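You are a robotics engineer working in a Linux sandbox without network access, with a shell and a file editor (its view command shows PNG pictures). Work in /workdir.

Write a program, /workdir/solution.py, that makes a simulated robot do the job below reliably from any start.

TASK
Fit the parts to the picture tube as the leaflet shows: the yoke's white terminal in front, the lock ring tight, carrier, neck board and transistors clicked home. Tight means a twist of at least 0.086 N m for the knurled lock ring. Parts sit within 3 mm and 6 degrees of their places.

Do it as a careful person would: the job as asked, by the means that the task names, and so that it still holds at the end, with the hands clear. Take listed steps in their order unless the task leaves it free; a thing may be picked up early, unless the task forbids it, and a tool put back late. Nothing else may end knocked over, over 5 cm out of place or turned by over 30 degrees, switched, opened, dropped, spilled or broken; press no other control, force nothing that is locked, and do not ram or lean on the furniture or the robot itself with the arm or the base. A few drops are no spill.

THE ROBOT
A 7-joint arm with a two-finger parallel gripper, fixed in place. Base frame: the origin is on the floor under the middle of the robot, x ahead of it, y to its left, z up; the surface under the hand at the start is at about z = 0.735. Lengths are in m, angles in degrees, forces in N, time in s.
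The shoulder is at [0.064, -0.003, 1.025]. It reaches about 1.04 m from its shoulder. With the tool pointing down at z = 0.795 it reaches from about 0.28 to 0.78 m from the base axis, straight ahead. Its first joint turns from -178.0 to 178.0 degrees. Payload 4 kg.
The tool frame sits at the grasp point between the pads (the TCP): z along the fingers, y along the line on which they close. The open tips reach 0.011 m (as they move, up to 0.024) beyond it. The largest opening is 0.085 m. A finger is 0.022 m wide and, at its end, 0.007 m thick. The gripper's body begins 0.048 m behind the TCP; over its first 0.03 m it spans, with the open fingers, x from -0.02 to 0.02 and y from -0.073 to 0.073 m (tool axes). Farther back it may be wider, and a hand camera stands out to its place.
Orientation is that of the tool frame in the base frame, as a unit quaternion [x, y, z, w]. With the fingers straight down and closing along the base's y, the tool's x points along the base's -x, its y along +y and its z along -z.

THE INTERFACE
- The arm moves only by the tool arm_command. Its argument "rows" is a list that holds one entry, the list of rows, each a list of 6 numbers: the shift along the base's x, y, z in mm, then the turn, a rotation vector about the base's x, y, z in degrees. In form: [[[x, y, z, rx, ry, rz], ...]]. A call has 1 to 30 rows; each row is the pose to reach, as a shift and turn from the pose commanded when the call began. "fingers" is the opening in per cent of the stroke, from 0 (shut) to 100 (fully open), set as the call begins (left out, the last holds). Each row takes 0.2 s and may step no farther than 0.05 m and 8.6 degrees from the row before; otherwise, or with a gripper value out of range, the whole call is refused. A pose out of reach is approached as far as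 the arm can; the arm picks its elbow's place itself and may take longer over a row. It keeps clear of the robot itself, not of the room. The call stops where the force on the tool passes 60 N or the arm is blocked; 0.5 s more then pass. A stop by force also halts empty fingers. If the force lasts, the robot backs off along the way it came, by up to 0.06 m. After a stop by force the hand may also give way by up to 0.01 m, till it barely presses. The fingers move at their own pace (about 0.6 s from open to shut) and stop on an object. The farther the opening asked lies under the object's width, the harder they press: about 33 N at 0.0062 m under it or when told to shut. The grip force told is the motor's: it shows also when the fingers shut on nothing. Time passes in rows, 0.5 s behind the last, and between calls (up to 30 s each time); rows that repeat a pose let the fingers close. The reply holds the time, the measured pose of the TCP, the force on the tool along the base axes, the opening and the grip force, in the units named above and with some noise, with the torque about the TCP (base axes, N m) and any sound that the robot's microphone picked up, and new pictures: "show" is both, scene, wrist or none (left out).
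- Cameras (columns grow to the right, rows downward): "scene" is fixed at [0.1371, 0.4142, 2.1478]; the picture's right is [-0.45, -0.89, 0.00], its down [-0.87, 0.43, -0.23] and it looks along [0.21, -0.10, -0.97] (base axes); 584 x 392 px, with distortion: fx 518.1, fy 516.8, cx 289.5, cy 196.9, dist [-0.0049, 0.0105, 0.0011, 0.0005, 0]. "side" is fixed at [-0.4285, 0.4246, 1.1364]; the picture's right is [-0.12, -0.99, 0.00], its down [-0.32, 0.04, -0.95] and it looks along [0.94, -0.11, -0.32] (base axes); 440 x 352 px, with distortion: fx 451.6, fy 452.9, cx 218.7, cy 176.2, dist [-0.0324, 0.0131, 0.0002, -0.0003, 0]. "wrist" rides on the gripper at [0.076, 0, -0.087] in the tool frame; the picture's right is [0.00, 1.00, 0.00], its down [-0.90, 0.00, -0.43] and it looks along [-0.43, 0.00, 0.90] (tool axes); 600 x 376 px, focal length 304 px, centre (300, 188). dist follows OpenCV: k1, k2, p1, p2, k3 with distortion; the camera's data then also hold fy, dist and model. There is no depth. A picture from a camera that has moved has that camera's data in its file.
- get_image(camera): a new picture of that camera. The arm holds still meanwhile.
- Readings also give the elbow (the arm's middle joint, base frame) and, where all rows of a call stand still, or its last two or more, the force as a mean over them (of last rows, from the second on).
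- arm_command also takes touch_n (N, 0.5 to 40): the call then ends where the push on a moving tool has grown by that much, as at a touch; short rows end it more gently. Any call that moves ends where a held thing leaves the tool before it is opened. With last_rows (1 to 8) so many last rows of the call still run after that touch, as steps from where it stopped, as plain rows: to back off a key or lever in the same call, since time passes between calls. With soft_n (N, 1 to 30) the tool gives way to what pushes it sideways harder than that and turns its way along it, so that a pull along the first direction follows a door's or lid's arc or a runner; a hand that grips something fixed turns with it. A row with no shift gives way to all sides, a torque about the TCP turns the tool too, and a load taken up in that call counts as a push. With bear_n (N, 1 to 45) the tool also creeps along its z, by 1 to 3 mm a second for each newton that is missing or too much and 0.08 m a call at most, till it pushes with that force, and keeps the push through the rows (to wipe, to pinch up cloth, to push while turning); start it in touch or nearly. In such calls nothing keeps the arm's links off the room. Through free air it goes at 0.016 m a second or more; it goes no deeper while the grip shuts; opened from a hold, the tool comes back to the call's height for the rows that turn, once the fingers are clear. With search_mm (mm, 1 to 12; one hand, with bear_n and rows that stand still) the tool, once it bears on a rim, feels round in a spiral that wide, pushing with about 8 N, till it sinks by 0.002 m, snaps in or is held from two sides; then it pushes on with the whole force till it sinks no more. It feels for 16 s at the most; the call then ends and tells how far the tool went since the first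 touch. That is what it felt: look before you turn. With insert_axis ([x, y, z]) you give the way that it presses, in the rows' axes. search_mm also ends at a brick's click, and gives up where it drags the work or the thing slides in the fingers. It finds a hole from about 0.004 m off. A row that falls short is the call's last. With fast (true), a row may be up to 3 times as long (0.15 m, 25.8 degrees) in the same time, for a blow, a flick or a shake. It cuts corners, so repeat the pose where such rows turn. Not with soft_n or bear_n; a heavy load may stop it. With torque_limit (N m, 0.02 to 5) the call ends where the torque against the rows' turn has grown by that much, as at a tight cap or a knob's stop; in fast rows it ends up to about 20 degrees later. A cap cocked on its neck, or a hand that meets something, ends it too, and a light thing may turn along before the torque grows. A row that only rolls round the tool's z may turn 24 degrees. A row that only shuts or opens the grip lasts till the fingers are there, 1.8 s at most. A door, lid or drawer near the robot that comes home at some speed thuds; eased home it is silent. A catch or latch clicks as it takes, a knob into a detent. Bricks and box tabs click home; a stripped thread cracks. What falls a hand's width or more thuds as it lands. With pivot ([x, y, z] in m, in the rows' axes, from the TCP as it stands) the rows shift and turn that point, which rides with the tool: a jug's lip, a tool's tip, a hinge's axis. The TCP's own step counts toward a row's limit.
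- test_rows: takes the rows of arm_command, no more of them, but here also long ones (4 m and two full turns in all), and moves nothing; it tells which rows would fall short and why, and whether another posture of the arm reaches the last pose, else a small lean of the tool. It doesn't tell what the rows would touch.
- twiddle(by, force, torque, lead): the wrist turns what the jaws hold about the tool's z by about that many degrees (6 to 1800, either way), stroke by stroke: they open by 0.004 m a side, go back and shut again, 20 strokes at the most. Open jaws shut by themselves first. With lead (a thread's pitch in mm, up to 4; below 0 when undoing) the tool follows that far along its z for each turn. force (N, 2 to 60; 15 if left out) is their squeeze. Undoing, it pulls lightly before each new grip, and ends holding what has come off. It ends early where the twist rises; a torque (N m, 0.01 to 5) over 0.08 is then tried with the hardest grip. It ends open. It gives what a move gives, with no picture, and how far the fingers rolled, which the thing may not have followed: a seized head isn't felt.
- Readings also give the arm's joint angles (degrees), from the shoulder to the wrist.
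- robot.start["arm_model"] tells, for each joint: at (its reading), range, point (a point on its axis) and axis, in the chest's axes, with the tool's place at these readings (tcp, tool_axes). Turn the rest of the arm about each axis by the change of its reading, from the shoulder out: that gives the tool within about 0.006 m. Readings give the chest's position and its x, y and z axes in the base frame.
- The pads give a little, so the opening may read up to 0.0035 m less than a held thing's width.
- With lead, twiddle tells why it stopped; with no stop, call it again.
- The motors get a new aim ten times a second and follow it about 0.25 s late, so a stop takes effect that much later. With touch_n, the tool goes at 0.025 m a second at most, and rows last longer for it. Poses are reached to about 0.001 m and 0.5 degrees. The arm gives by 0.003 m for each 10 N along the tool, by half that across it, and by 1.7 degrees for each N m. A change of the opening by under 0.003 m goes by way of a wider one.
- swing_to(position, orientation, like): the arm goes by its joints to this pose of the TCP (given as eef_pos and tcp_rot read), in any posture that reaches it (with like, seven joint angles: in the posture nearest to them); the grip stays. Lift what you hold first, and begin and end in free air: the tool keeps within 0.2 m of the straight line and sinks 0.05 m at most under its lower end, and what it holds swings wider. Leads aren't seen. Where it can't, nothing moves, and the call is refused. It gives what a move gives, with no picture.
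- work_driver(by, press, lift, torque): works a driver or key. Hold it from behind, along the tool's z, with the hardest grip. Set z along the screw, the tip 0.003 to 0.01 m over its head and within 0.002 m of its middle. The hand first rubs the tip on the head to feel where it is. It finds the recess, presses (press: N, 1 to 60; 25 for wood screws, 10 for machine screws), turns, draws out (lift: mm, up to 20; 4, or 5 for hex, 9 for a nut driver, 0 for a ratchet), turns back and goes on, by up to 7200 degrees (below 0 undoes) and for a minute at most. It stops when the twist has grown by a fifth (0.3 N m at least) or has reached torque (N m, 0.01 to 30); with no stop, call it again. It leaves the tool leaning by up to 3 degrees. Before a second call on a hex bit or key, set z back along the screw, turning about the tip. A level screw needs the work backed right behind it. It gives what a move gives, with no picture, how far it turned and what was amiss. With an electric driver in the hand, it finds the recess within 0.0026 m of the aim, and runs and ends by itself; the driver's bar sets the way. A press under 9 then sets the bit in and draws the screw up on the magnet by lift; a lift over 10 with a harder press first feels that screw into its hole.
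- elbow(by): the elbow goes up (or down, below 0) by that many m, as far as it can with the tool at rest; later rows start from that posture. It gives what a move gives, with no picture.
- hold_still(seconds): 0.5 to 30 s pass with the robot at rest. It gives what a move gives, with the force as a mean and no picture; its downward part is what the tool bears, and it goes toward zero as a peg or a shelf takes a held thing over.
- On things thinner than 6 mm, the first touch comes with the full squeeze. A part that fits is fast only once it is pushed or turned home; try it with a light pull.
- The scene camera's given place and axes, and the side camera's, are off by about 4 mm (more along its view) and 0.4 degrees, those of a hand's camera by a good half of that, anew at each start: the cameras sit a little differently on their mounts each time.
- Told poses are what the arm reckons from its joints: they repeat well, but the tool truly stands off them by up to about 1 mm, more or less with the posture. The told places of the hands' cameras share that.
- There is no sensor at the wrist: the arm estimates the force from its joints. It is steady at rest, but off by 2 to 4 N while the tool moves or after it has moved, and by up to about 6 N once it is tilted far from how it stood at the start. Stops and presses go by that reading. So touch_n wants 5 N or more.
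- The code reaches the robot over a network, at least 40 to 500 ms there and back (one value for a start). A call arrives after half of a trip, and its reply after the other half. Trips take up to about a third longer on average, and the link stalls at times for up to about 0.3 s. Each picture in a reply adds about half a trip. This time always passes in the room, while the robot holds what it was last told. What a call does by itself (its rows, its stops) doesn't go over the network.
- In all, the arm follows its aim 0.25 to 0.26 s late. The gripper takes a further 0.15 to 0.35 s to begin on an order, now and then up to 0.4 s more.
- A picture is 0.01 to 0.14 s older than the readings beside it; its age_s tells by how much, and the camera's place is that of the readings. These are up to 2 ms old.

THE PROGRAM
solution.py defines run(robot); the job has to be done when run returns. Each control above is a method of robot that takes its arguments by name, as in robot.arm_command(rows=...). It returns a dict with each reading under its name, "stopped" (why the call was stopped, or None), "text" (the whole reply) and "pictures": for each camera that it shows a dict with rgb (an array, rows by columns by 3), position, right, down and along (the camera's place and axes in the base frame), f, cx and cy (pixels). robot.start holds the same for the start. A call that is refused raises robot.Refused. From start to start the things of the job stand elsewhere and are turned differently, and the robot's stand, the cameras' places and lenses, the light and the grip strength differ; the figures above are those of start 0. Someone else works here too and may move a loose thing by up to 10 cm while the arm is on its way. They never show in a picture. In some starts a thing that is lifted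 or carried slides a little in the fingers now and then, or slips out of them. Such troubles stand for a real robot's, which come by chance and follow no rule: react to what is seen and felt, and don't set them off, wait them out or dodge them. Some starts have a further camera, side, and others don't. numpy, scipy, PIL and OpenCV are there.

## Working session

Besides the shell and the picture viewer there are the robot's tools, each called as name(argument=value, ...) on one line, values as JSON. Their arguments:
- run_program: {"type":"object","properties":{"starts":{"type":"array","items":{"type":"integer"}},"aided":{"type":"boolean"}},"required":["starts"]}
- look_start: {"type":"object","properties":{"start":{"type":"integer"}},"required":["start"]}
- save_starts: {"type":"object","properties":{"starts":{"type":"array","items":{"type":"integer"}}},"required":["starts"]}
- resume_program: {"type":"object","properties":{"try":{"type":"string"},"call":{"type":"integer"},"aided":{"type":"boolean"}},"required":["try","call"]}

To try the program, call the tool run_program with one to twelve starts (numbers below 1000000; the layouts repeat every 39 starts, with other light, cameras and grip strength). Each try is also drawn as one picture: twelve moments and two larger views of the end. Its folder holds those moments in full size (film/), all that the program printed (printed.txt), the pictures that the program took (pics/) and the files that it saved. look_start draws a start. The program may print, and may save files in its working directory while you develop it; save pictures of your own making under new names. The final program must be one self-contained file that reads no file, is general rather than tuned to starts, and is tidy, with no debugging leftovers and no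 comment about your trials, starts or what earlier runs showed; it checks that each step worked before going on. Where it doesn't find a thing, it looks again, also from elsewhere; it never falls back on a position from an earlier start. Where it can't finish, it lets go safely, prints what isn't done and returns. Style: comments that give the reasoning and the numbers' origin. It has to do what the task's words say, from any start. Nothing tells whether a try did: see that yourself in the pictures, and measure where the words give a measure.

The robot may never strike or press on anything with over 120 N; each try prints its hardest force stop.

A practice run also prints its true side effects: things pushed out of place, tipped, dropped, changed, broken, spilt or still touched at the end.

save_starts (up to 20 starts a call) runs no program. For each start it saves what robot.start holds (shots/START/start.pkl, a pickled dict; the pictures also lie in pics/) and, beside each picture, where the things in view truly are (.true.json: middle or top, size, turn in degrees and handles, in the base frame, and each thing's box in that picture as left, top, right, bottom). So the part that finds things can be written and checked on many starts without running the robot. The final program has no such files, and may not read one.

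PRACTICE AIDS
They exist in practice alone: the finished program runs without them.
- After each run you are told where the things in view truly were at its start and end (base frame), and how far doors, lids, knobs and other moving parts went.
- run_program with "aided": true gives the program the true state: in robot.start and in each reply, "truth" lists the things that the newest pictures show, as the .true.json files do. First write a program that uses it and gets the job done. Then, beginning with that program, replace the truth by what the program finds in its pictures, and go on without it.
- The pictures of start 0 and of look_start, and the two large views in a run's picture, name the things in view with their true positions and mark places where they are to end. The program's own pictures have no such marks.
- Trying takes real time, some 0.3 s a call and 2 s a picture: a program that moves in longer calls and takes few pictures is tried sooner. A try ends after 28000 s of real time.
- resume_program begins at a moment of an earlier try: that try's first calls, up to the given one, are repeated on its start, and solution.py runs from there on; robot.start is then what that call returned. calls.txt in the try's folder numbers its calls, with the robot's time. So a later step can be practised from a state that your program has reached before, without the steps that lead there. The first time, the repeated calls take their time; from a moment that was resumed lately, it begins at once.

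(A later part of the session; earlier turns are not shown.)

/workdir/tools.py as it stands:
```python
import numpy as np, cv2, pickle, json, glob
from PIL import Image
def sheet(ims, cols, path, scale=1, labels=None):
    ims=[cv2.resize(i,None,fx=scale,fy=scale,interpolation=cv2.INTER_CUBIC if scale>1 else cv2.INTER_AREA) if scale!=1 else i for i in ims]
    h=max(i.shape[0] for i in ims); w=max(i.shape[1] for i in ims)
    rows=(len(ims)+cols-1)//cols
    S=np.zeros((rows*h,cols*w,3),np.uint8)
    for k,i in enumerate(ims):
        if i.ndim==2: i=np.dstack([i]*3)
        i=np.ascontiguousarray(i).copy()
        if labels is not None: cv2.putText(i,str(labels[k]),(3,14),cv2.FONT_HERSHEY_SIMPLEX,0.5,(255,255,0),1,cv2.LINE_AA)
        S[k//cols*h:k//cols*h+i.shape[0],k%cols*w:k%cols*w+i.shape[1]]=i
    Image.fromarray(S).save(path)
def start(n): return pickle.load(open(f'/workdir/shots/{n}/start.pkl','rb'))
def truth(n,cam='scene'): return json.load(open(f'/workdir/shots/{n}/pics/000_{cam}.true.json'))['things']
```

View /workdir/tmp/a.png

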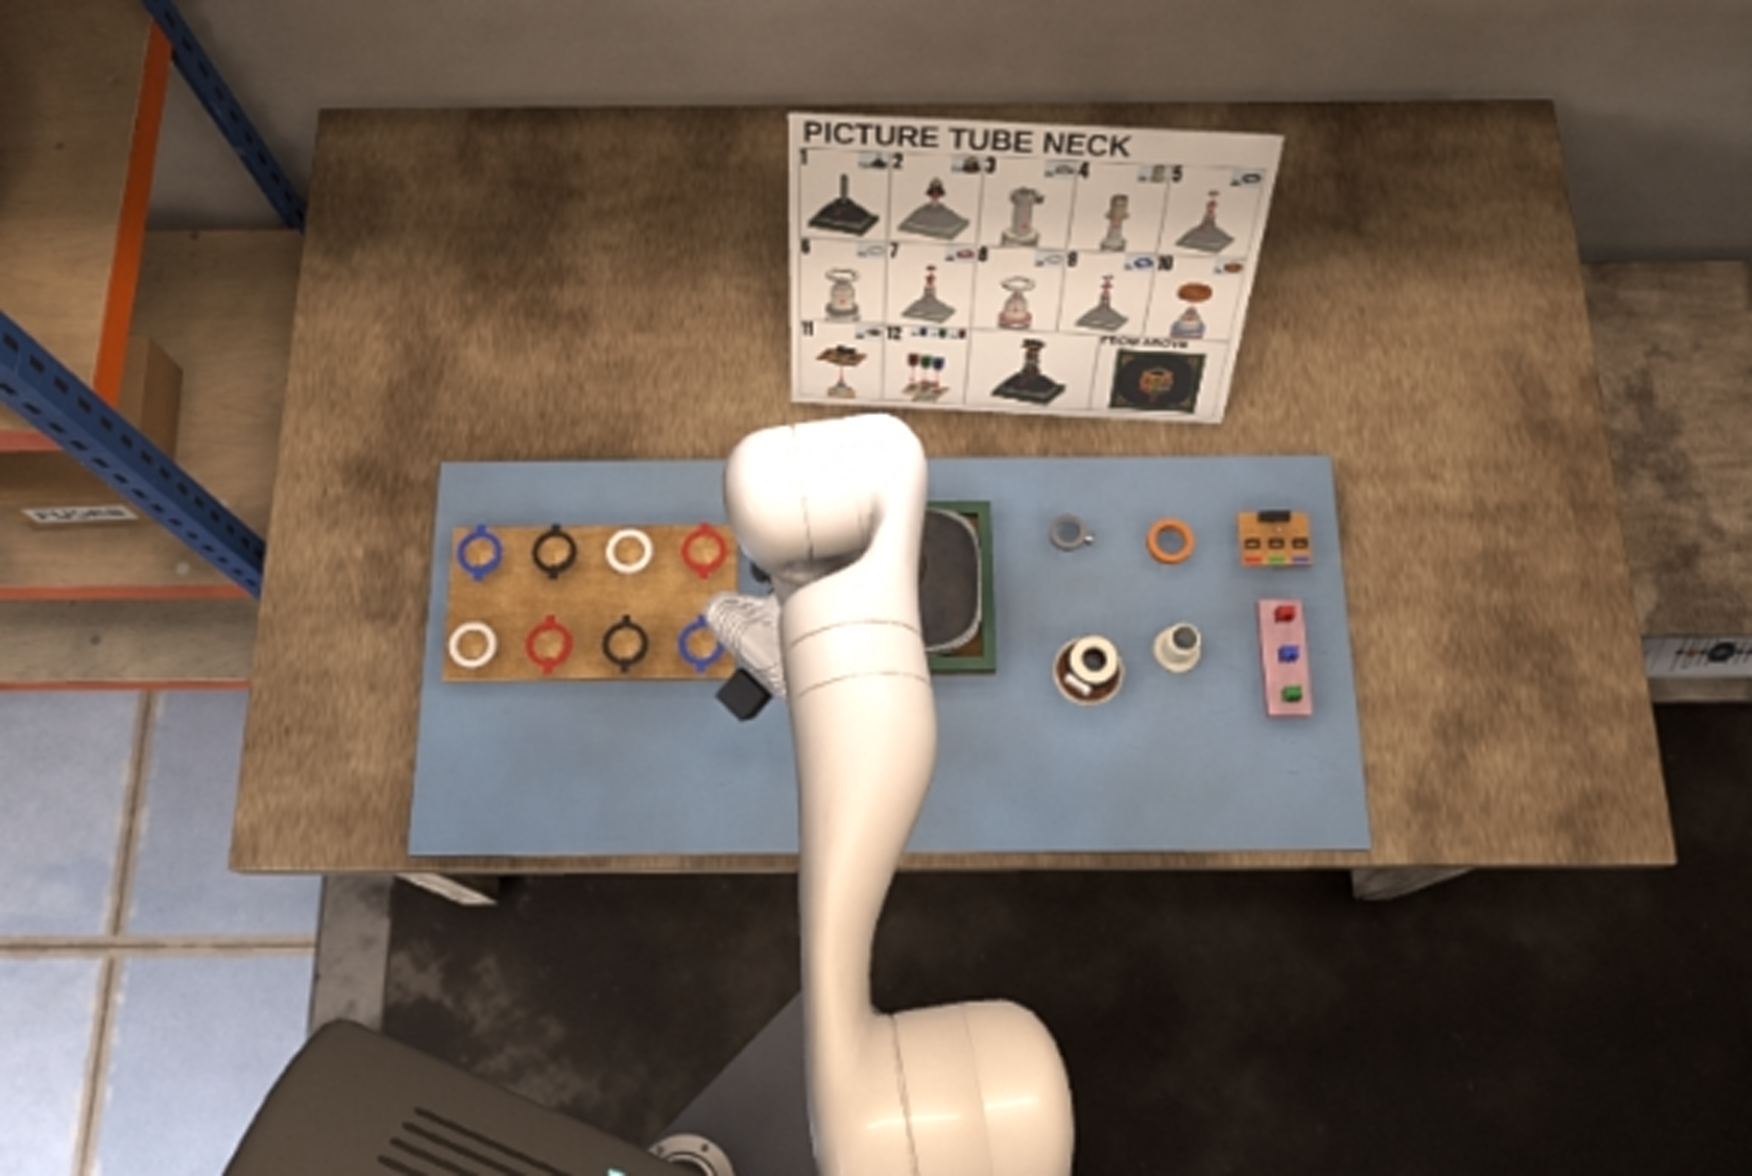

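View /workdir/tmp/b.png

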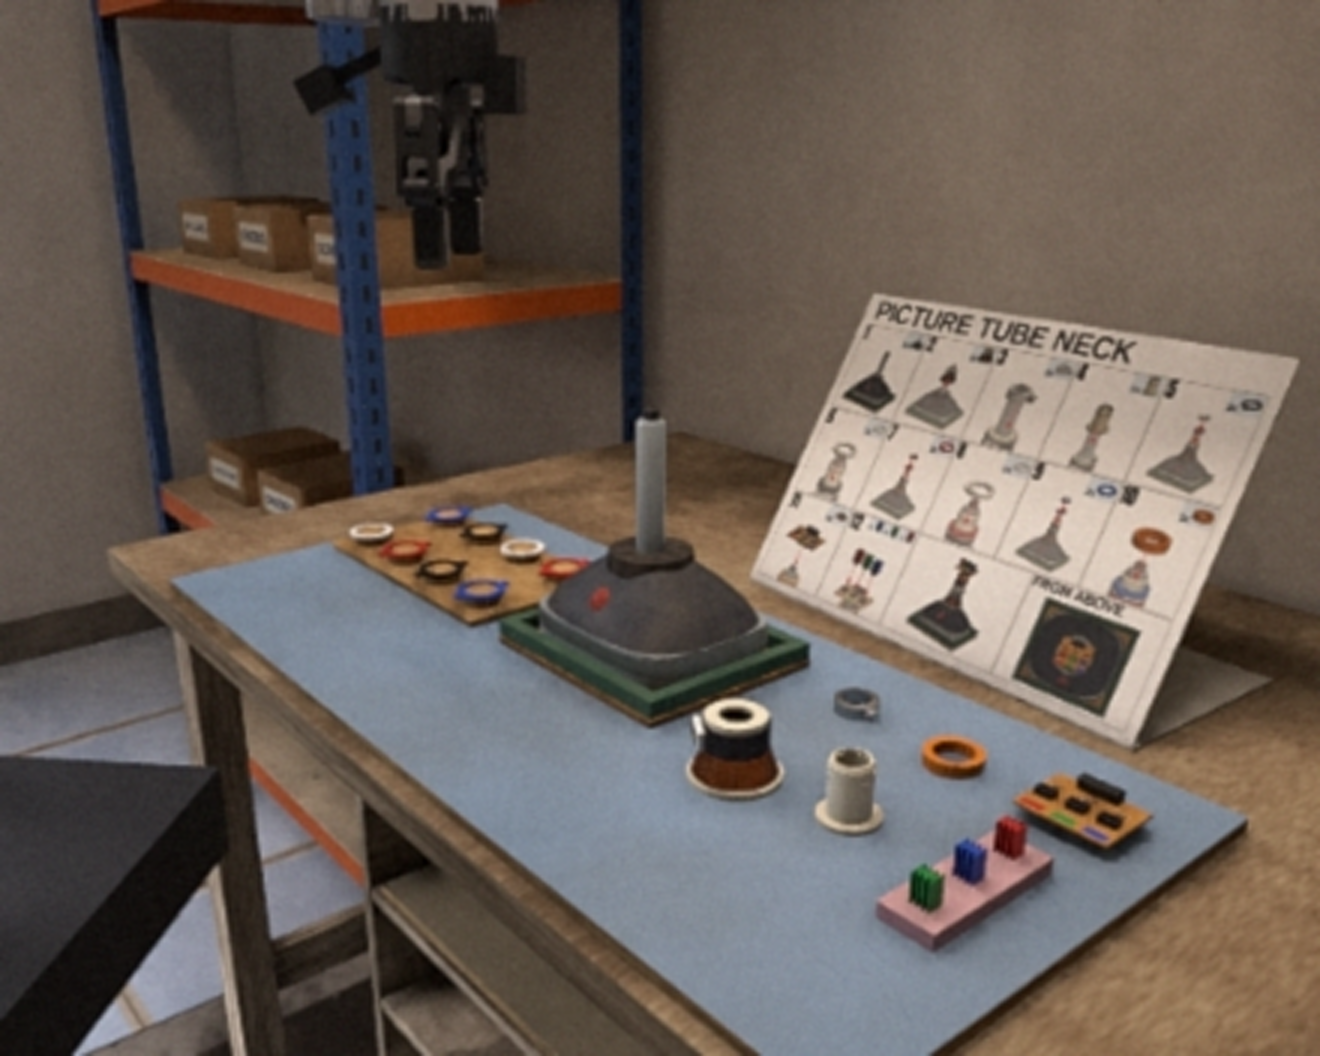

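```bash
cd /workdir; cat >> tools.py <<'EOF'
def ray(p,uv):
    uv=np.asarray(uv,float).reshape(-1,2)
    K=np.array([[p['f'],0,p['cx']],[0,p.get('fy',p['f']),p['cy']],[0,0,1]])
    n=cv2.undistortPoints(uv.reshape(-1,1,2),K,np.asarray(p.get('dist',np.zeros(5)),float)).reshape(-1,2)
    d=n[:,:1]*np.asarray(p['right'])+n[:,1:]*np.asarray(p['down'])+np.asarray(p['along'])
    return d/np.linalg.norm(d,axis=1,keepdims=True)
def proj(p,X):
    X=np.asarray(X,float); sh=X.shape[:-1]; X=X.reshape(-1,3)-np.asarray(p['position'])
    z=X@np.asarray(p['along']); x=X@np.asarray(p['right'])/z; y=X@np.asarray(p['down'])/z
    if 'dist' in p:
        k1,k2,p1,p2,k3=p['dist']; r=x*x+y*y; c=1+k1*r+k2*r*r+k3*r**3
        x,y=x*c+2*p1*x*y+p2*(r+2*x*x),y*c+p1*(r+2*y*y)+2*p2*x*y
    return np.stack([x*p['f']+p['cx'],y*p.get('fy',p['f'])+p['cy']],-1).reshape(*sh,2)
def tri(obs):
    A=np.zeros((3,3));b=np.zeros(3)
    for p,uv in obs:
        d=ray(p,uv)[0]; M=np.eye(3)-np.outer(d,d); A+=M; b+=M@np.asarray(p['position'])
    return np.linalg.solve(A,b)
def onz(p,uv,z):
    d=ray(p,uv); o=np.asarray(p['position'])
    return o+d*((z-o[2])/d[:,2:3])
def tube(n):
    tb=[x for x in truth(n) if x['name']=='picture tube'][0]
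    a=np.radians(tb['yaw'])
    return np.array([*tb['centre'][:2],0]),np.array([[np.cos(a),-np.sin(a),0],[np.sin(a),np.cos(a),0],[0,0,1]])
def loadpic(path):
    p=json.load(open(path.replace('.png','.json'))); p={k:(np.array(v) if isinstance(v,list) else v) for k,v in p.items()}
    p['rgb']=np.array(Image.open(path).convert('RGB')); return p
EOF
python3 -c "
from tools import *
s=start(5)['pictures']
o,R=tube(5)
A=np.array([(789,113),(1284,135),(1222,423),(791,401)])/3-1/3
B=np.array([(874,294),(1298,358),(1136,746),(751,580)])/3-1/3
P=[tri([(s['scene'],a),(s['side'],b)]) for a,b in zip(A,B)]
for p in P: print(p, R.T@(p-o))
print(np.linalg.norm(P[0]-P[1]),np.linalg.norm(P[1]-P[2]))
# top views in tube frame
ims=[]
for n in range(39):
    o,R=tube(n); p=start(n)['pictures']['scene']
    x,y=np.meshgrid(np.arange(-0.55,0.6,0.003),np.arange(0.6,-0.35,-0.003))
    X=np.stack([x,y,0*x+0.746],-1)@R.T+o
    uv=proj(p,X).astype(np.float32)
    ims.append(cv2.remap(p['rgb'],uv[...,0],uv[...,1],cv2.INTER_LINEAR))
sheet(ims[:20],5,'tmp/a.png',labels=range(20)); sheet(ims[20:],5,'tmp/b.png',labels=range(20,39))
"
```

```text
[0.62871159 0.71465008 1.0017642 ] [-0.07490982  0.34320253  1.0017642 ]
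[0.90646439 0.40340375 1.00269791] [0.34157546 0.31951903 1.00269791]
[0.79629686 0.30156399 0.74264594] [0.33568683 0.16960723 0.74264594]
[0.51780755 0.61661927 0.73861731] [-0.08401258  0.19546328  0.73861731]
0.41715916500256495 0.30022533175096344
```

View /workdir/tmp/a.png

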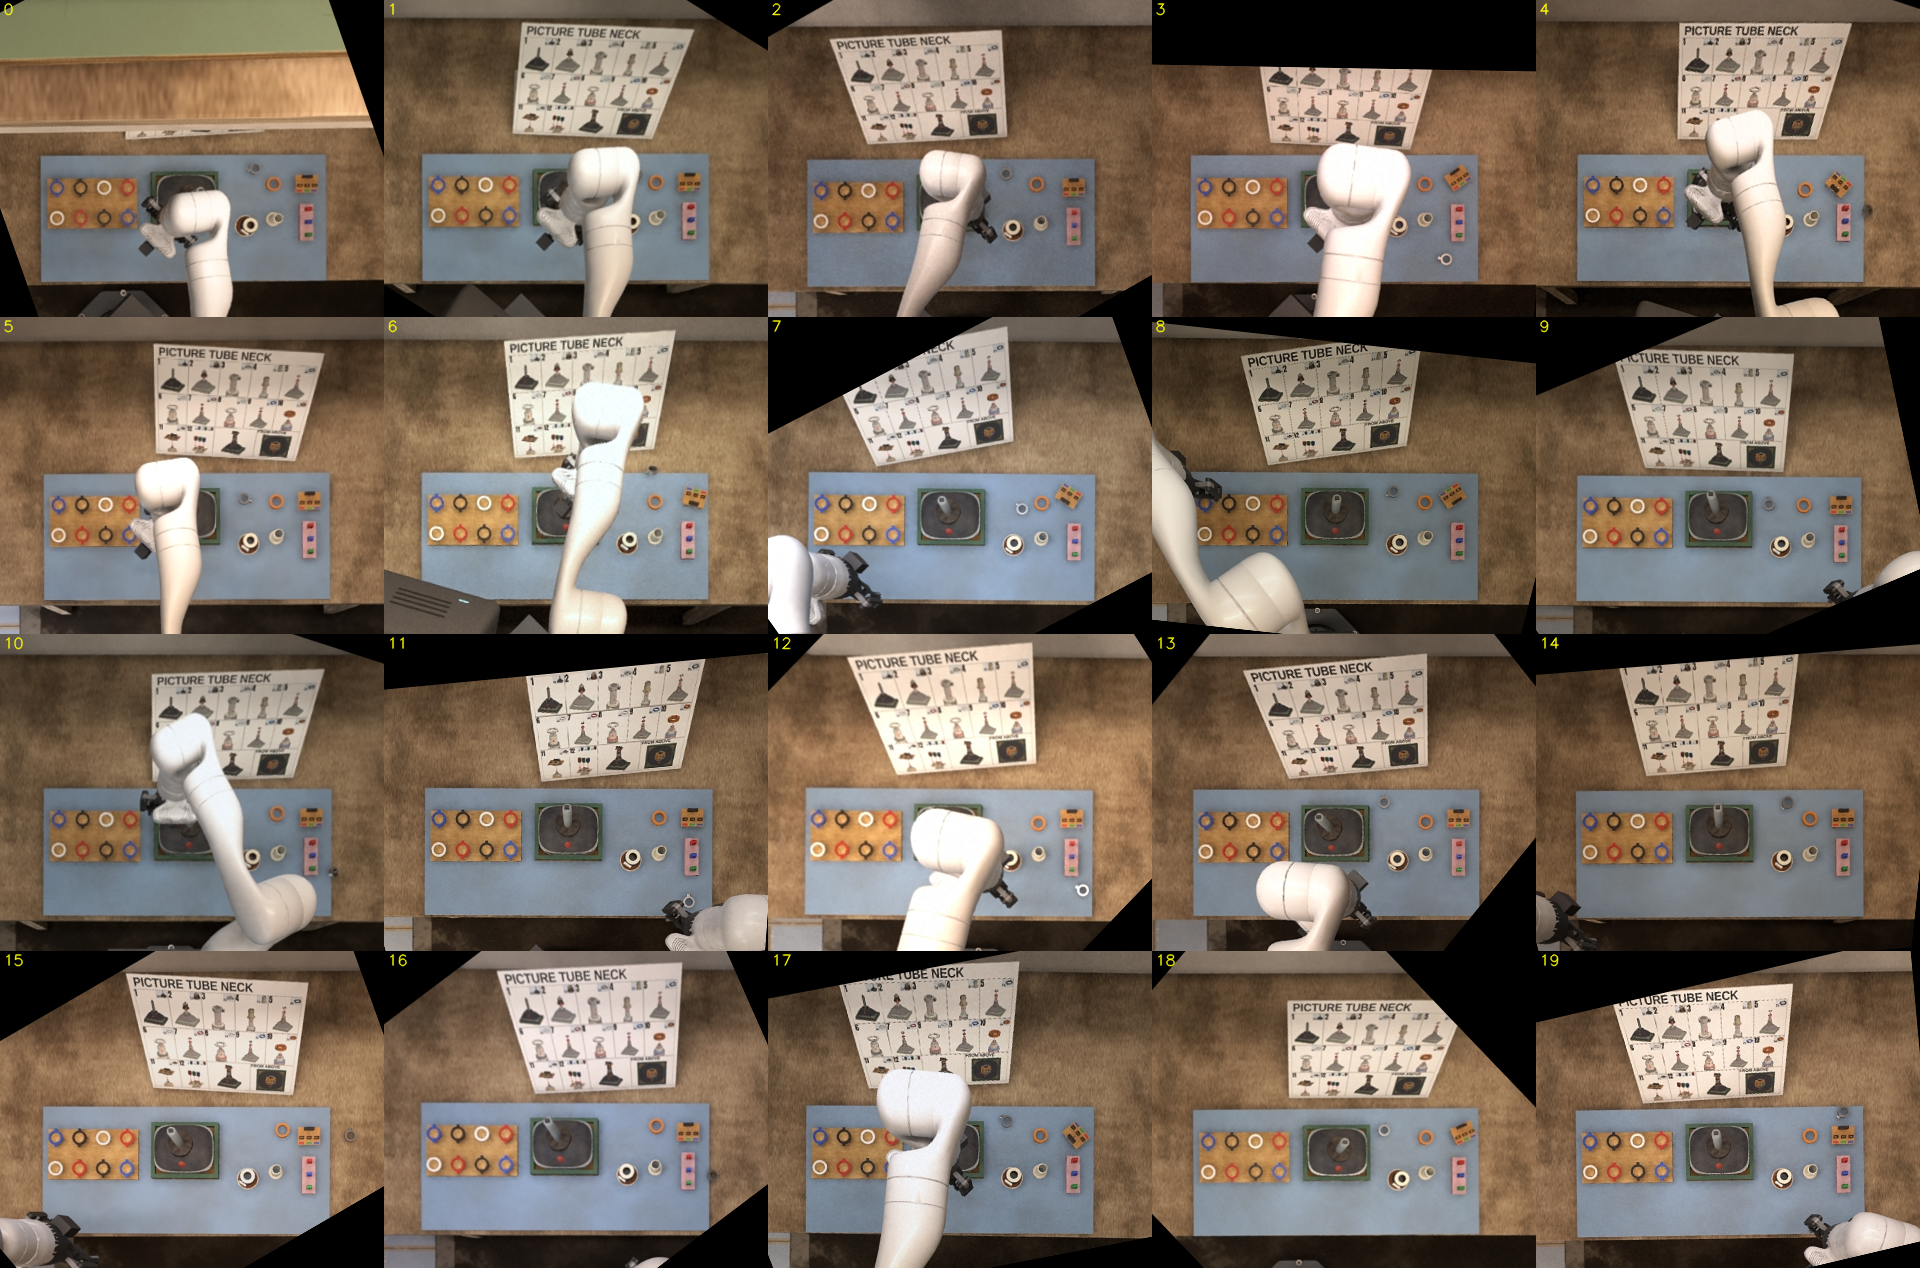

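View /workdir/tmp/b.png

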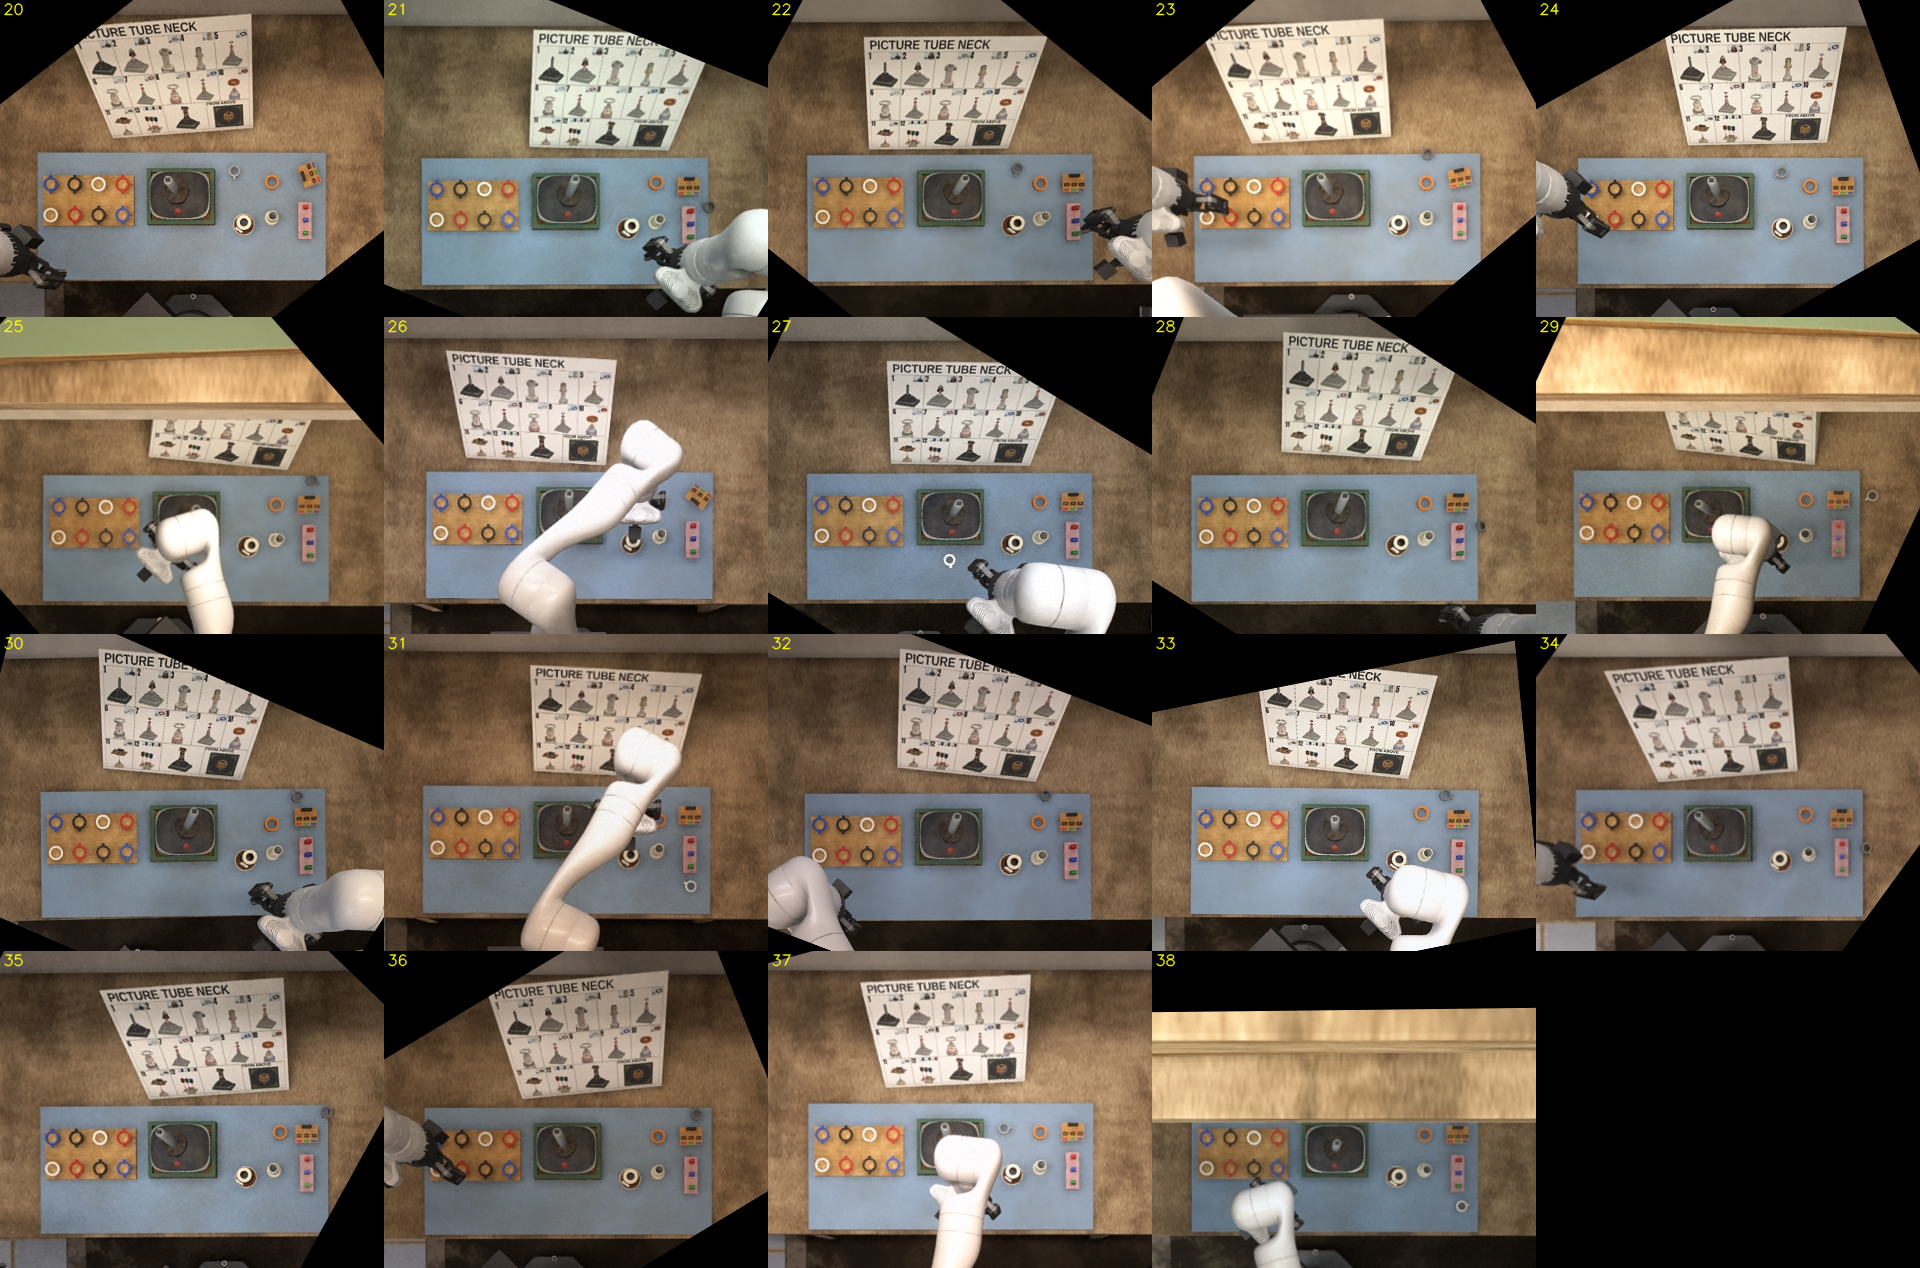

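```bash
cd /workdir; cat > explib.py <<'EOF'
import numpy as np, pickle
from scipy.spatial.transform import Rotation as Rot
class Arm:
    def __init__(s,robot):
        s.r=robot; s.last=robot.start
        s.p=np.array(robot.start['eef_pos'],float); s.R=Rot.from_quat(robot.start['tcp_rot'])
    def sync(s,rep=None):
        rep=rep or s.last
        s.p=np.array(rep['eef_pos'],float); s.R=Rot.from_quat(rep['tcp_rot'])
    def go(s,p=None,R=None,step=0.04,turn=8,hold=1,quiet=False,**kw):
        p=s.p if p is None else np.array(p,float); R=s.R if R is None else R
        while True:
            d=p-s.p; w=(R*s.R.inv()).as_rotvec()
            n=max(1,int(np.ceil(max(np.linalg.norm(d)/step,np.degrees(np.linalg.norm(w))/turn))))
            m=min(n,30-hold)
            rows=[[*(d*1000*k/n),*(np.degrees(w)*k/n)] for k in range(1,m+1)]
            k2=dict(kw)
            if m==n: rows+=[rows[-1]]*hold
            else: k2.pop('show',None)
            rep=s.r.arm_command(rows=[[list(map(float,r)) for r in rows]],**k2); s.last=rep
            s.p=s.p+d*m/n; s.R=Rot.from_rotvec(w*m/n)*s.R
            if rep['stopped']:
                print('STOPPED',rep['stopped'],'|',rep['text'].replace('\n',' | ')); s.sync(); return rep
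            if m==n: break
        if not quiet:
            print('go',np.round(p,4),'err mm',np.round((np.array(rep['eef_pos'])-p)*1000,1),'deg',np.round(np.degrees((Rot.from_quat(rep['tcp_rot'])*R.inv()).as_rotvec()),1),'F',rep['ft_force'],'w',rep['width'],'j',rep['joint angles'])
        return rep
CAMP=np.array([0.076,0,-0.087])
CAMR=np.array([[0,1,0],[-0.9022,0,-0.4314],[-0.4314,0,0.9022]]).T  # columns right, down, along in tool axes
def campose(target,along,up,dist):
    """tool pose with the camera looking along `along` at target; picture's down ~ `up`"""
    a=np.array(along,float);a/=np.linalg.norm(a)
    d=np.array(up,float); d-=a*(d@a); d/=np.linalg.norm(d)
    C=np.stack([np.cross(d,a),d,a],1)
    R=Rot.from_matrix(C@CAMR.T)
    return np.array(target)-a*dist-R.apply(CAMP),R
def down(yaw):
    return Rot.from_euler('z',yaw,degrees=True)*Rot.from_quat([0,1,0,0])
EOF
cat > e1.py <<'EOF'
def run(robot):
    A=Arm(robot)
    print(robot.start.keys()); print(robot.start['truth'])
    o=np.array([0.439,0.419,0]); yaw=-45
    Rt=Rot.from_euler('z',yaw,degrees=True)
    W=lambda x,y,z:o+Rt.apply([x,y,z])
    TL,TR,BR,BL=np.array([[0.62871159,0.71465008,1.0017642],[0.90646439,0.40340375,1.00269791],[0.79629686,0.30156399,0.74264594],[0.51780755,0.61661927,0.73861731]])
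    L=lambda u,v:(TL*(1-u)+TR*u)*(1-v)+(BL*(1-u)+BR*u)*v
    fwd=Rt.apply([0.06,1,0])
    def view(u,v,pitch,dist):
        al=fwd*np.cos(np.radians(pitch))+np.array([0,0,-np.sin(np.radians(pitch))])
        p,R=campose(L(u,v),al,[0,0,1],dist)
        return p,R
    A.go(W(0,0,1.12),down(45),fingers=100)
    for v,pitch in ((0.3,35),(0.58,40),(0.87,50)):
        us=[0.1,0.3,0.5,0.7,0.9]
        if v==0.58: us=us[::-1]
        for u in us:
            p,R=view(u,v,pitch,0.165)
            A.go(p,R,show='wrist')
    A.go(A.p+[0,0,0.2])
    A.go(W(0.1,0,1.1),down(45))
    for name,t in dict(yoke=(0.185,-0.08,0.78),carrier=(0.268,-0.06,0.78),lock=(0.268,0.045,0.755),clamp=(0.176,0.054,0.755),board=(0.366,0.046,0.76),trans=(0.366,-0.07,0.77),neck=(0,0,0.94),ring=(-0.17,0.035,0.765),ring2=(-0.24,-0.01,0.765)).items():
        A.go([*A.p[:2],max(A.p[2],1.0)])
        p=W(*t)+[0,0,0.045]
        A.go([*p[:2],max(p[2],1.0)],down(45))
        A.go(p,down(45),show='wrist')
    A.go([*A.p[:2],1.05])
EOF
cat explib.py e1.py > solution.py
```

```text
(no output)
```

run_program(starts=[5], aided=true)

```text
start 5: the program ran to its end; ended at 82 s after 46 calls; force stops 1, the hardest at 65 N; side effects: none; picture: runs/003_start5/film.png
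truly, at the start (base frame, m): picture tube middle [0.439, 0.419, 0.848], turned -45.0 degrees; deflection yoke middle [0.514, 0.231, 0.769], turned -80.0 degrees; yoke clamp middle [0.602, 0.333, 0.751], turned -58.0 degrees; black magnet ring middle [0.244, 0.662, 0.765], turned -45.0 degrees; black magnet ring middle [0.23, 0.549, 0.765], turned -45.0 degrees; white spacer ring middle [0.131, 0.648, 0.765], turned -45.0 degrees; red magnet ring middle [0.344, 0.563, 0.765], turned -45.0 degrees; red magnet ring middle [0.181, 0.598, 0.765], turned -45.0 degrees; white spacer ring middle [0.294, 0.613, 0.765], turned -45.0 degrees; blue magnet ring middle [0.28, 0.5, 0.765], turned -45.0 degrees; blue magnet ring middle [0.195, 0.712, 0.765], turned -45.0 degrees; ring carrier middle [0.587, 0.187, 0.767], turned -45.0 degrees; knurled lock ring middle [0.661, 0.261, 0.751], turned -45.0 degrees; neck board middle [0.73, 0.193, 0.757], turned -45.0 degrees; red gun transistor middle [0.675, 0.138, 0.765], turned -45.0 degrees; green gun transistor middle [0.622, 0.084, 0.765], turned -45.0 degrees
truly, at the end (base frame, m): picture tube middle [0.439, 0.419, 0.848], turned -45.0 degrees; deflection yoke middle [0.514, 0.231, 0.769], turned -80.0 degrees; yoke clamp middle [0.602, 0.333, 0.751], turned -58.0 degrees; black magnet ring middle [0.244, 0.662, 0.765], turned -45.0 degrees; black magnet ring middle [0.23, 0.549, 0.765], turned -45.0 degrees; white spacer ring middle [0.131, 0.648, 0.765], turned -45.0 degrees; red magnet ring middle [0.344, 0.563, 0.765], turned -45.0 degrees; red magnet ring middle [0.181, 0.598, 0.765], turned -45.0 degrees; white spacer ring middle [0.294, 0.613, 0.765], turned -45.0 degrees; blue magnet ring middle [0.28, 0.5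, 0.765], turned -45.0 degrees; blue magnet ring middle [0.195, 0.712, 0.765], turned -45.0 degrees; ring carrier middle [0.587, 0.187, 0.767], turned -45.0 degrees; knurled lock ring middle [0.661, 0.261, 0.751], turned -45.0 degrees; neck board middle [0.73, 0.193, 0.757], turned -45.0 degrees; red gun transistor middle [0.675, 0.138, 0.765], turned -45.0 degrees; green gun transistor middle [0.622, 0.084, 0.765], turned -45.0 degrees
  -3.1] deg [-0.2 -1.  -0.6] F [-0.7, 2.7, 2.0] w 0.0851 j [4.5, 81.4, -87.3, 66.1, 82.0, 91.0, 153.9]
go [0.6016 0.3327 1.    ] err mm [-18.2 -15.6  -2.6] deg [-0.1 -0.9 -0.6] F [0.3, 0.3, 0.1] w 0.0851 j [10.4, 65.6, -92.3, 47.4, 73.8, 107.5, 163.7]
go [0.7303 0.1927 1.    ] err mm [-86.7  57.9  -3.6] deg [-0.2 -1.  -0.6] F [-0.1, 0.0, -0.4] w 0.0851 j [8.3, 73.0, -113.4, 39.2, 98.0, 117.3, 175.6]
go [0.7303 0.1927 0.805 ] err mm [-87.1  57.9  -3.2] deg [-0.2 -1.  -0.6] F [0.7, 1.5, -1.0] w 0.0851 j [-0.5, 85.0, -94.9, 59.2, 89.1, 96.4, 165.4]
go [0.7303 0.1927 1.    ] err mm [-87.3  58.4  -3.3] deg [-0.1 -0.9 -0.6] F [-1.3, 1.3, -0.5] w 0.0851 j [7.0, 69.8, -102.5, 39.2, 87.1, 112.8, 175.6]
go [0.6483 0.1107 1.    ] err mm [-87.   58.   -2.6] deg [-0.1 -1.  -0.6] F [0.4, 0.3, -1.3] w 0.0851 j [-13.5, 64.0, -99.0, 71.3, 68.3, 105.5, 161.6]
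go [0.6483 0.1107 0.815 ] err mm [-87.2  57.6  -3.6] deg [-0.2 -1.  -0.6] F [0.1, 2.3, 1.3] w 0.0851 j [-16.3, 79.2, -90.1, 86.6, 80.1, 90.7, 154.0]
go [0.6483 0.1107 1.    ] err mm [-87.4  58.2  -3. ] deg [-0.1 -1.  -0.6] F [-0.4, 1.3, -0.7] w 0.0851 j [-13.5, 64.0, -98.9, 71.3, 68.3, 105.6, 161.6]
go [0.439 0.419 1.   ] err mm [-87.   58.3  -3.1] deg [-0.2 -1.  -0.6] F [-1.0, 1.6, -0.1] w 0.0851 j [30.3, 61.1, -89.4, 62.7, 64.6, 102.7, 128.8]
go [0.439 0.419 0.985] err mm [-86.7  57.8  -2.9] deg [-0.2 -1.  -0.6] F [-0.7, 0.4, -0.1] w 0.0851 j [29.7, 62.0, -88.8, 64.7, 64.8, 100.9, 128.0]
go [0.439 0.419 1.   ] err mm [-87.1  58.5  -3.5] deg [-0.2 -1.  -0.6] F [-1.6, 0.8, -1.8] w 0.0851 j [30.3, 60.9, -88.9, 62.8, 64.1, 102.2, 128.9]
go [0.3435 0.564  1.    ] err mm [-87.1  57.8  -3.2] deg [-0.2 -1.  -0.7] F [-0.7, 0.0, -1.4] w 0.0851 j [60.4, 65.0, -80.4, 29.1, 70.3, 107.3, 134.1]
go [0.3435 0.564  0.81  ] err mm [-86.9  58.5  -3.4] deg [-0.2 -1.  -0.7] F [0.4, -0.8, 0.8] w 0.0851 j [51.9, 78.2, -78.8, 51.9, 74.8, 89.1, 121.7]
go [0.3435 0.564  1.    ] err mm [-87.4  57.9  -3. ] deg [-0.2 -1.  -0.7] F [0.4, 1.9, -0.1] w 0.0851 j [60.3, 65.1, -80.7, 29.3, 70.6, 107.3, 134.0]
go [0.2622 0.5816 1.    ] err mm [-87.1  58.   -3. ] deg [-0.1 -1.  -0.6] F [-1.2, 0.6, 0.7] w 0.0851 j [67.4, 64.5, -78.6, 30.0, 68.3, 106.8, 126.5]
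go [0.2622 0.5816 0.81  ] err mm [-86.9  58.1  -3.4] deg [-0.1 -0.9 -0.7] F [-0.2, 2.0, -1.2] w 0.0851 j [59.0, 77.9, -78.3, 52.6, 74.2, 88.8, 114.1]
go [0.2622 0.5816 1.05  ] err mm [-87.   58.2  -2.9] deg [-0.1 -0.9 -0.7] F [-0.7, 0.8, -1.1] w 0.0851 j [75.0, 62.6, -77.1, 12.8, 72.2, 114.0, 136.1]
```

```bash
cd /workdir/runs/003_start5; ls . pics; cut -c1-700 printed.txt | head -30; head -20 calls.txt | cut -c1-250
```

```text
.:
calls.txt
film
film.png
pics
printed.txt
solution.py

pics:
000_scene.json
000_scene.png
000_side.json
000_side.png
000_wrist.json
000_wrist.png
002_wrist.json
002_wrist.png
003_wrist.json
003_wrist.png
005_wrist.json
005_wrist.png
006_wrist.json
006_wrist.png
007_wrist.json
007_wrist.png
009_wrist.json
009_wrist.png
010_wrist.json
010_wrist.png
011_wrist.json
011_wrist.png
012_wrist.json
012_wrist.png
014_wrist.json
014_wrist.png
015_wrist.json
015_wrist.png
016_wrist.json
016_wrist.png
017_wrist.json
017_wrist.png
019_wrist.json
019_wrist.png
020_wrist.json
020_wrist.png
026_wrist.json
026_wrist.png
030_wrist.json
030_wrist.png
034_wrist.json
034_wrist.png
038_wrist.json
038_wrist.png
042_wrist.json
042_wrist.png
046_wrist.json
046_wrist.png
050_wrist.json
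050_wrist.png
054_wrist.json
054_wrist.png
058_wrist.json
058_wrist.png
dict_keys(['stopped', 'text', 't', 'eef_pos', 'tcp_rot', 'ft_force', 'ft_torque', 'width', 'finger_force', 'joint angles', 'elbow', 'chest position', 'chest axes', 'truth', 'pictures', 'arm_model'])
[{'name': 'picture tube', 'centre': [0.439, 0.419, 0.848], 'size': [0.2, 0.166, 0.205], 'yaw': -45.0, 'tilt': 0, 'foot_top_z': [0.746, 0.951]}, {'name': 'deflection yoke', 'centre': [0.514, 0.231, 0.769], 'size': [0.064, 0.061, 0.046], 'yaw': -80.0, 'tilt': 0, 'foot_top_z': [0.746, 0.792]}, {'name': 'yoke clamp', 'centre': [0.602, 0.333, 0.751], 'size': [0.042, 0.032, 0.01], 'yaw': -58.0, 'tilt': 0, 'foot_top_z': [0.746, 0.756]}, {'name': 'black magnet ring', 'centre': [0.244, 0.662, 0.765], 'size': [0.042, 0.055, 0.003], 'yaw': -45.0, 'tilt': 0, 'foot_top_z': [0.764, 0.767]}, {'name': 'black magnet ring', 'centre': [0.23, 0.549, 0.765], 'size': [0.042, 0.055, 0.003], 'yaw': -45.0, 'tilt': 0
go [0.439 0.419 1.12 ] err mm [0.3 0.  0.1] deg [-0.1  0.1 -0.1] F [-1.5, 1.5, -0.4] w 0.0851 j [45.3, 38.6, -7.5, 37.9, 4.9, 103.9, 175.0]
go [0.6036 0.6366 0.9792] err mm [ 0.2  0.  -0.7] deg [0.  0.1 0. ] F [-1.0, 2.0, 0.2] w 0.0851 j [50.3, 63.0, -5.1, 21.4, 10.2, 66.8, 168.5]
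go [0.6592 0.5741 0.9796] err mm [ 0.3 -0.4  0.8] deg [0.1 0.  0. ] F [-0.9, 0.4, -0.8] w 0.0851 j [42.5, 60.1, -7.6, 27.7, 8.9, 63.1, 175.0]
go [0.7148 0.5116 0.98  ] err mm [-0.9  0.5  0. ] deg [0.  0.1 0. ] F [-1.2, 1.2, -0.5] w 0.0851 j [30.2, 63.3, -37.9, 26.1, 35.7, 65.9, 175.2]
go [0.7704 0.4491 0.9803] err mm [-13.2  12.5  -0.7] deg [ 0.2 -0.3 -0.2] F [-0.3, 0.8, 1.6] w 0.0851 j [22.6, 73.8, -95.9, 22.7, 91.5, 77.4, 175.1]
go [0.826  0.3867 0.9807] err mm [-63.5  67.5  -1.2] deg [ 0.3 -0.2 -0.1] F [-0.7, 1.5, 1.1] w 0.0851 j [22.2, 74.4, -100.1, 22.4, 95.3, 78.4, 176.1]
go [0.7988 0.3616 0.9099] err mm [-63.6  68.   -1.7] deg [ 0.6 -0.4 -0.6] F [0.2, 0.6, -1.2] w 0.0851 j [14.8, 79.3, -98.2, 39.4, 95.4, 78.9, 166.0]
go [0.7432 0.4243 0.9093] err mm [-64.   67.6  -1. ] deg [ 0.5 -0.5 -0.6] F [0.0, 2.0, -0.9] w 0.0851 j [19.9, 78.7, -96.5, 43.9, 96.7, 79.5, 156.3]
go [0.6876 0.487  0.9088] err mm [-64.2  68.5  -1.4] deg [ 0.5 -0.5 -0.3] F [0.1, 0.9, -0.7] w 0.0851 j [27.3, 78.3, -95.0, 43.7, 98.1, 80.2, 149.5]
go [0.6319 0.5497 0.9082] err mm [-63.9  67.5  -1.5] deg [ 0.4 -0.5 -0.4] F [-0.2, 1.3, -1.3] w 0.0851 j [36.1, 78.0, -93.7, 39.6, 99.5, 80.8, 145.0]
go [0.5763 0.6123 0.9077] err mm [-64.6  67.9  -1.6] deg [ 0.2 -0.5 -0.5] F [-0.4, -0.4, -0.6] w 0.0851 j [47.7, 77.6, -90.2, 28.7, 98.7, 80.6, 144.4]
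go [0.552  0.5907 0.8343] err mm [-63.3  67.6  -1.3] deg [ 0.1 -0.3 -0.4] F [-1.3, 2.1, 2.2] w 0.0851 j [49.6, 82.6, -91.7, 23.4, 96.6, 85.0, 148.1]
go [0.6077 0.5278 0.835 ] err mm [-63.7  67.4  -1.1] deg [ 0.1 -0.3 -0.4] F [-2.0, 2.1, -1.1] w 0.0851 j [37.8, 82.8, -93.3, 35.6, 96.5, 85.4, 147.7]
go [0.6633 0.4649 0.8357] err mm [-63.2  67.3  -1.1] deg [ 0.1 -0.3 -0.4] F [0.1, 0.3, -1.0] w 0.0851 j [28.9, 83.1, -94.8, 40.1, 96.3, 85.4, 152.0]
go [0.719  0.402  0.8365] err mm [-63.2  67.1  -1.3] deg [ 0.1 -0.3 -0.4] F [-0.4, 1.5, 0.0] w 0.0851 j [21.8, 83.3, -95.6, 40.3, 95.4, 84.9, 158.9]
go [0.7747 0.3391 0.8372] err mm [-63.8  67.5  -1.5] deg [ 0.1 -0.3 -0.4] F [0.8, 1.3, 0.5] w 0.0851 j [16.9, 83.5, -96.5, 35.5, 94.6, 84.6, 168.6]
go [0.7747 0.3391 1.0372] err mm [-65.5  67.2 -97.6] deg [ 0.3 -0.5 -0.4] F [0.1, 0.6, -0.7] w 0.0851 j [22.2, 75.3, -100.6, 22.6, 95.2, 92.7, 175.9]
go [0.5097 0.3483 1.1   ] err mm [-65.   67.8 -96.6] deg [ 0.4 -0.7 -0.5] F [-1.4, 0.5, 0.4] w 0.0851 j [19.6, 61.9, -91.4, 60.7, 66.2, 103.9, 140.9]
go [0.5097 0.3483 1.1   ] err mm [-64.7  67.5 -96.7] deg [ 0.4 -0.6 -0.6] F [-1.3, -0.3, 0.4] w 0.0851 j [19.5, 61.9, -91.4, 60.6, 66.2, 104.0, 140.9]
go [0.5132 0.2316 1.    ] err mm [-64.6  67.1 -97.2] deg [ 0.4 -0.7 -0.5] F [-0.9, 0.1, 0.4] w 0.0851 j [-0.7, 68.0, -93.3, 89.5, 68.7, 92.9, 134.5]
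STOPPED stopped in row 6: the force on the tool passed its limit at 65 N (the readings are from after the stop); the commanded pose is now the measured one | t: 35.2 | eef_pos: [0.4415, 0.3064, 0.7917] | tcp_rot: [-0.392, 0.92, 0.027, 0.008] | ft_force: [-0.9, -3.1, 4.7] | ft_torque: [0.1, 0.02, 0.03] | width: 0.0856 | finger_force: 0.1 | joint angles: [-1.7, 77.7, -86.6, 96.9, 78.1, 82.0, 131.9] | elbow: [0.469, -0.024, 1.12] | joints allow a turn about the tool's z of: [360.0, -40.0] | chest position: [-0.0007, -0.0, 1.025] | chest axes: [[1.0, -0.0001, 0.0007], [0.0001, 1.0, 0.0002], [-0.0007, -0.0002, 1.0]] | stops so far: 1, the hardest at 65 N | stopped in row 6: the force on the tool 
go [0.4415 0.3064 1.    ] err mm [ 0.   1.4 -1.7] deg [-0.3 -0.6 -0.4] F [-1.6, 0.4, 0.7] w 0.0851 j [-0.1, 60.7, -98.9, 81.0, 61.8, 99.2, 139.5]
go [0.5861 0.1871 1.    ] err mm [ 0.5  0.7 -2.1] deg [-0.2 -0.4 -0.3] F [-0.8, 0.8, -0.2] w 0.0851 j [-8.6, 64.6, -96.6, 62.9, 70.1, 106.7, 166.0]
go [0.5861 0.1871 0.825 ] err mm [ 0.4  1.2 -1.9] deg [-0.2 -0.4 -0.3] F [0.8, 1.1, 0.8] w 0.0851 j [-12.3, 78.5, -89.9, 78.4, 79.3, 92.1, 158.4]
go [0.5861 0.1871 1.    ] err mm [ 0.2  1.8 -1.8] deg [-0.2 -0.4 -0.3] F [-0.8, -0.5, 1.8] w 0.0851 j [-8.5, 64.5, -96.5, 62.9, 70.0, 106.6, 166.0]
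go [0.6603 0.2613 1.    ] err mm [-18.5 -15.   -2.9] deg [-0.4 -0.9 -0.7] F [-0.1, 0.6, 0.9] w 0.0851 j [7.6, 72.8, -113.0, 40.1, 97.3, 117.5, 175.1]
go [0.6603 0.2613 0.8   ] err mm [-18.1 -15.   -2.9] deg [-0.4 -0.8 -0.7] F [-1.2, -0.1, -1.0] w 0.0851 j [-1.1, 84.9, -93.8, 60.0, 88.4, 95.7, 165.1]
go [0.6603 0.2613 1.    ] err mm [-18.1 -15.4  -2.3] deg [-0.1 -0.9 -0.6] F [-2.9, 0.9, 0.3] w 0.0851 j [6.2, 70.0, -103.6, 40.1, 87.6, 113.3, 175.3]
1 2.0 s arm_command
2 4.6 s arm_command
3 6.1 s arm_command
4 8.3 s arm_command
5 10.8 s arm_command
6 12.4 s arm_command
7 13.7 s arm_command
8 15.1 s arm_command
9 16.6 s arm_command
10 18.3 s arm_command
11 19.8 s arm_command
12 21.3 s arm_command
13 22.7 s arm_command
14 24.4 s arm_command
15 25.9 s arm_command
16 27.4 s arm_command
17 28.6 s arm_command
18 30.9 s arm_command
19 31.9 s arm_command
20 33.5 s arm_command
```

```bash
cd /workdir; python3 -c "
from tools import *
fs=sorted(glob.glob('runs/003_start5/pics/*wrist.png'))[1:16]
ims=[np.array(Image.open(f).convert('RGB'))[::-1,::-1] for f in fs]
sheet(ims,3,'tmp/a.png',labels=[f[-13:] for f in fs])
"
```

```text
(no output)
```

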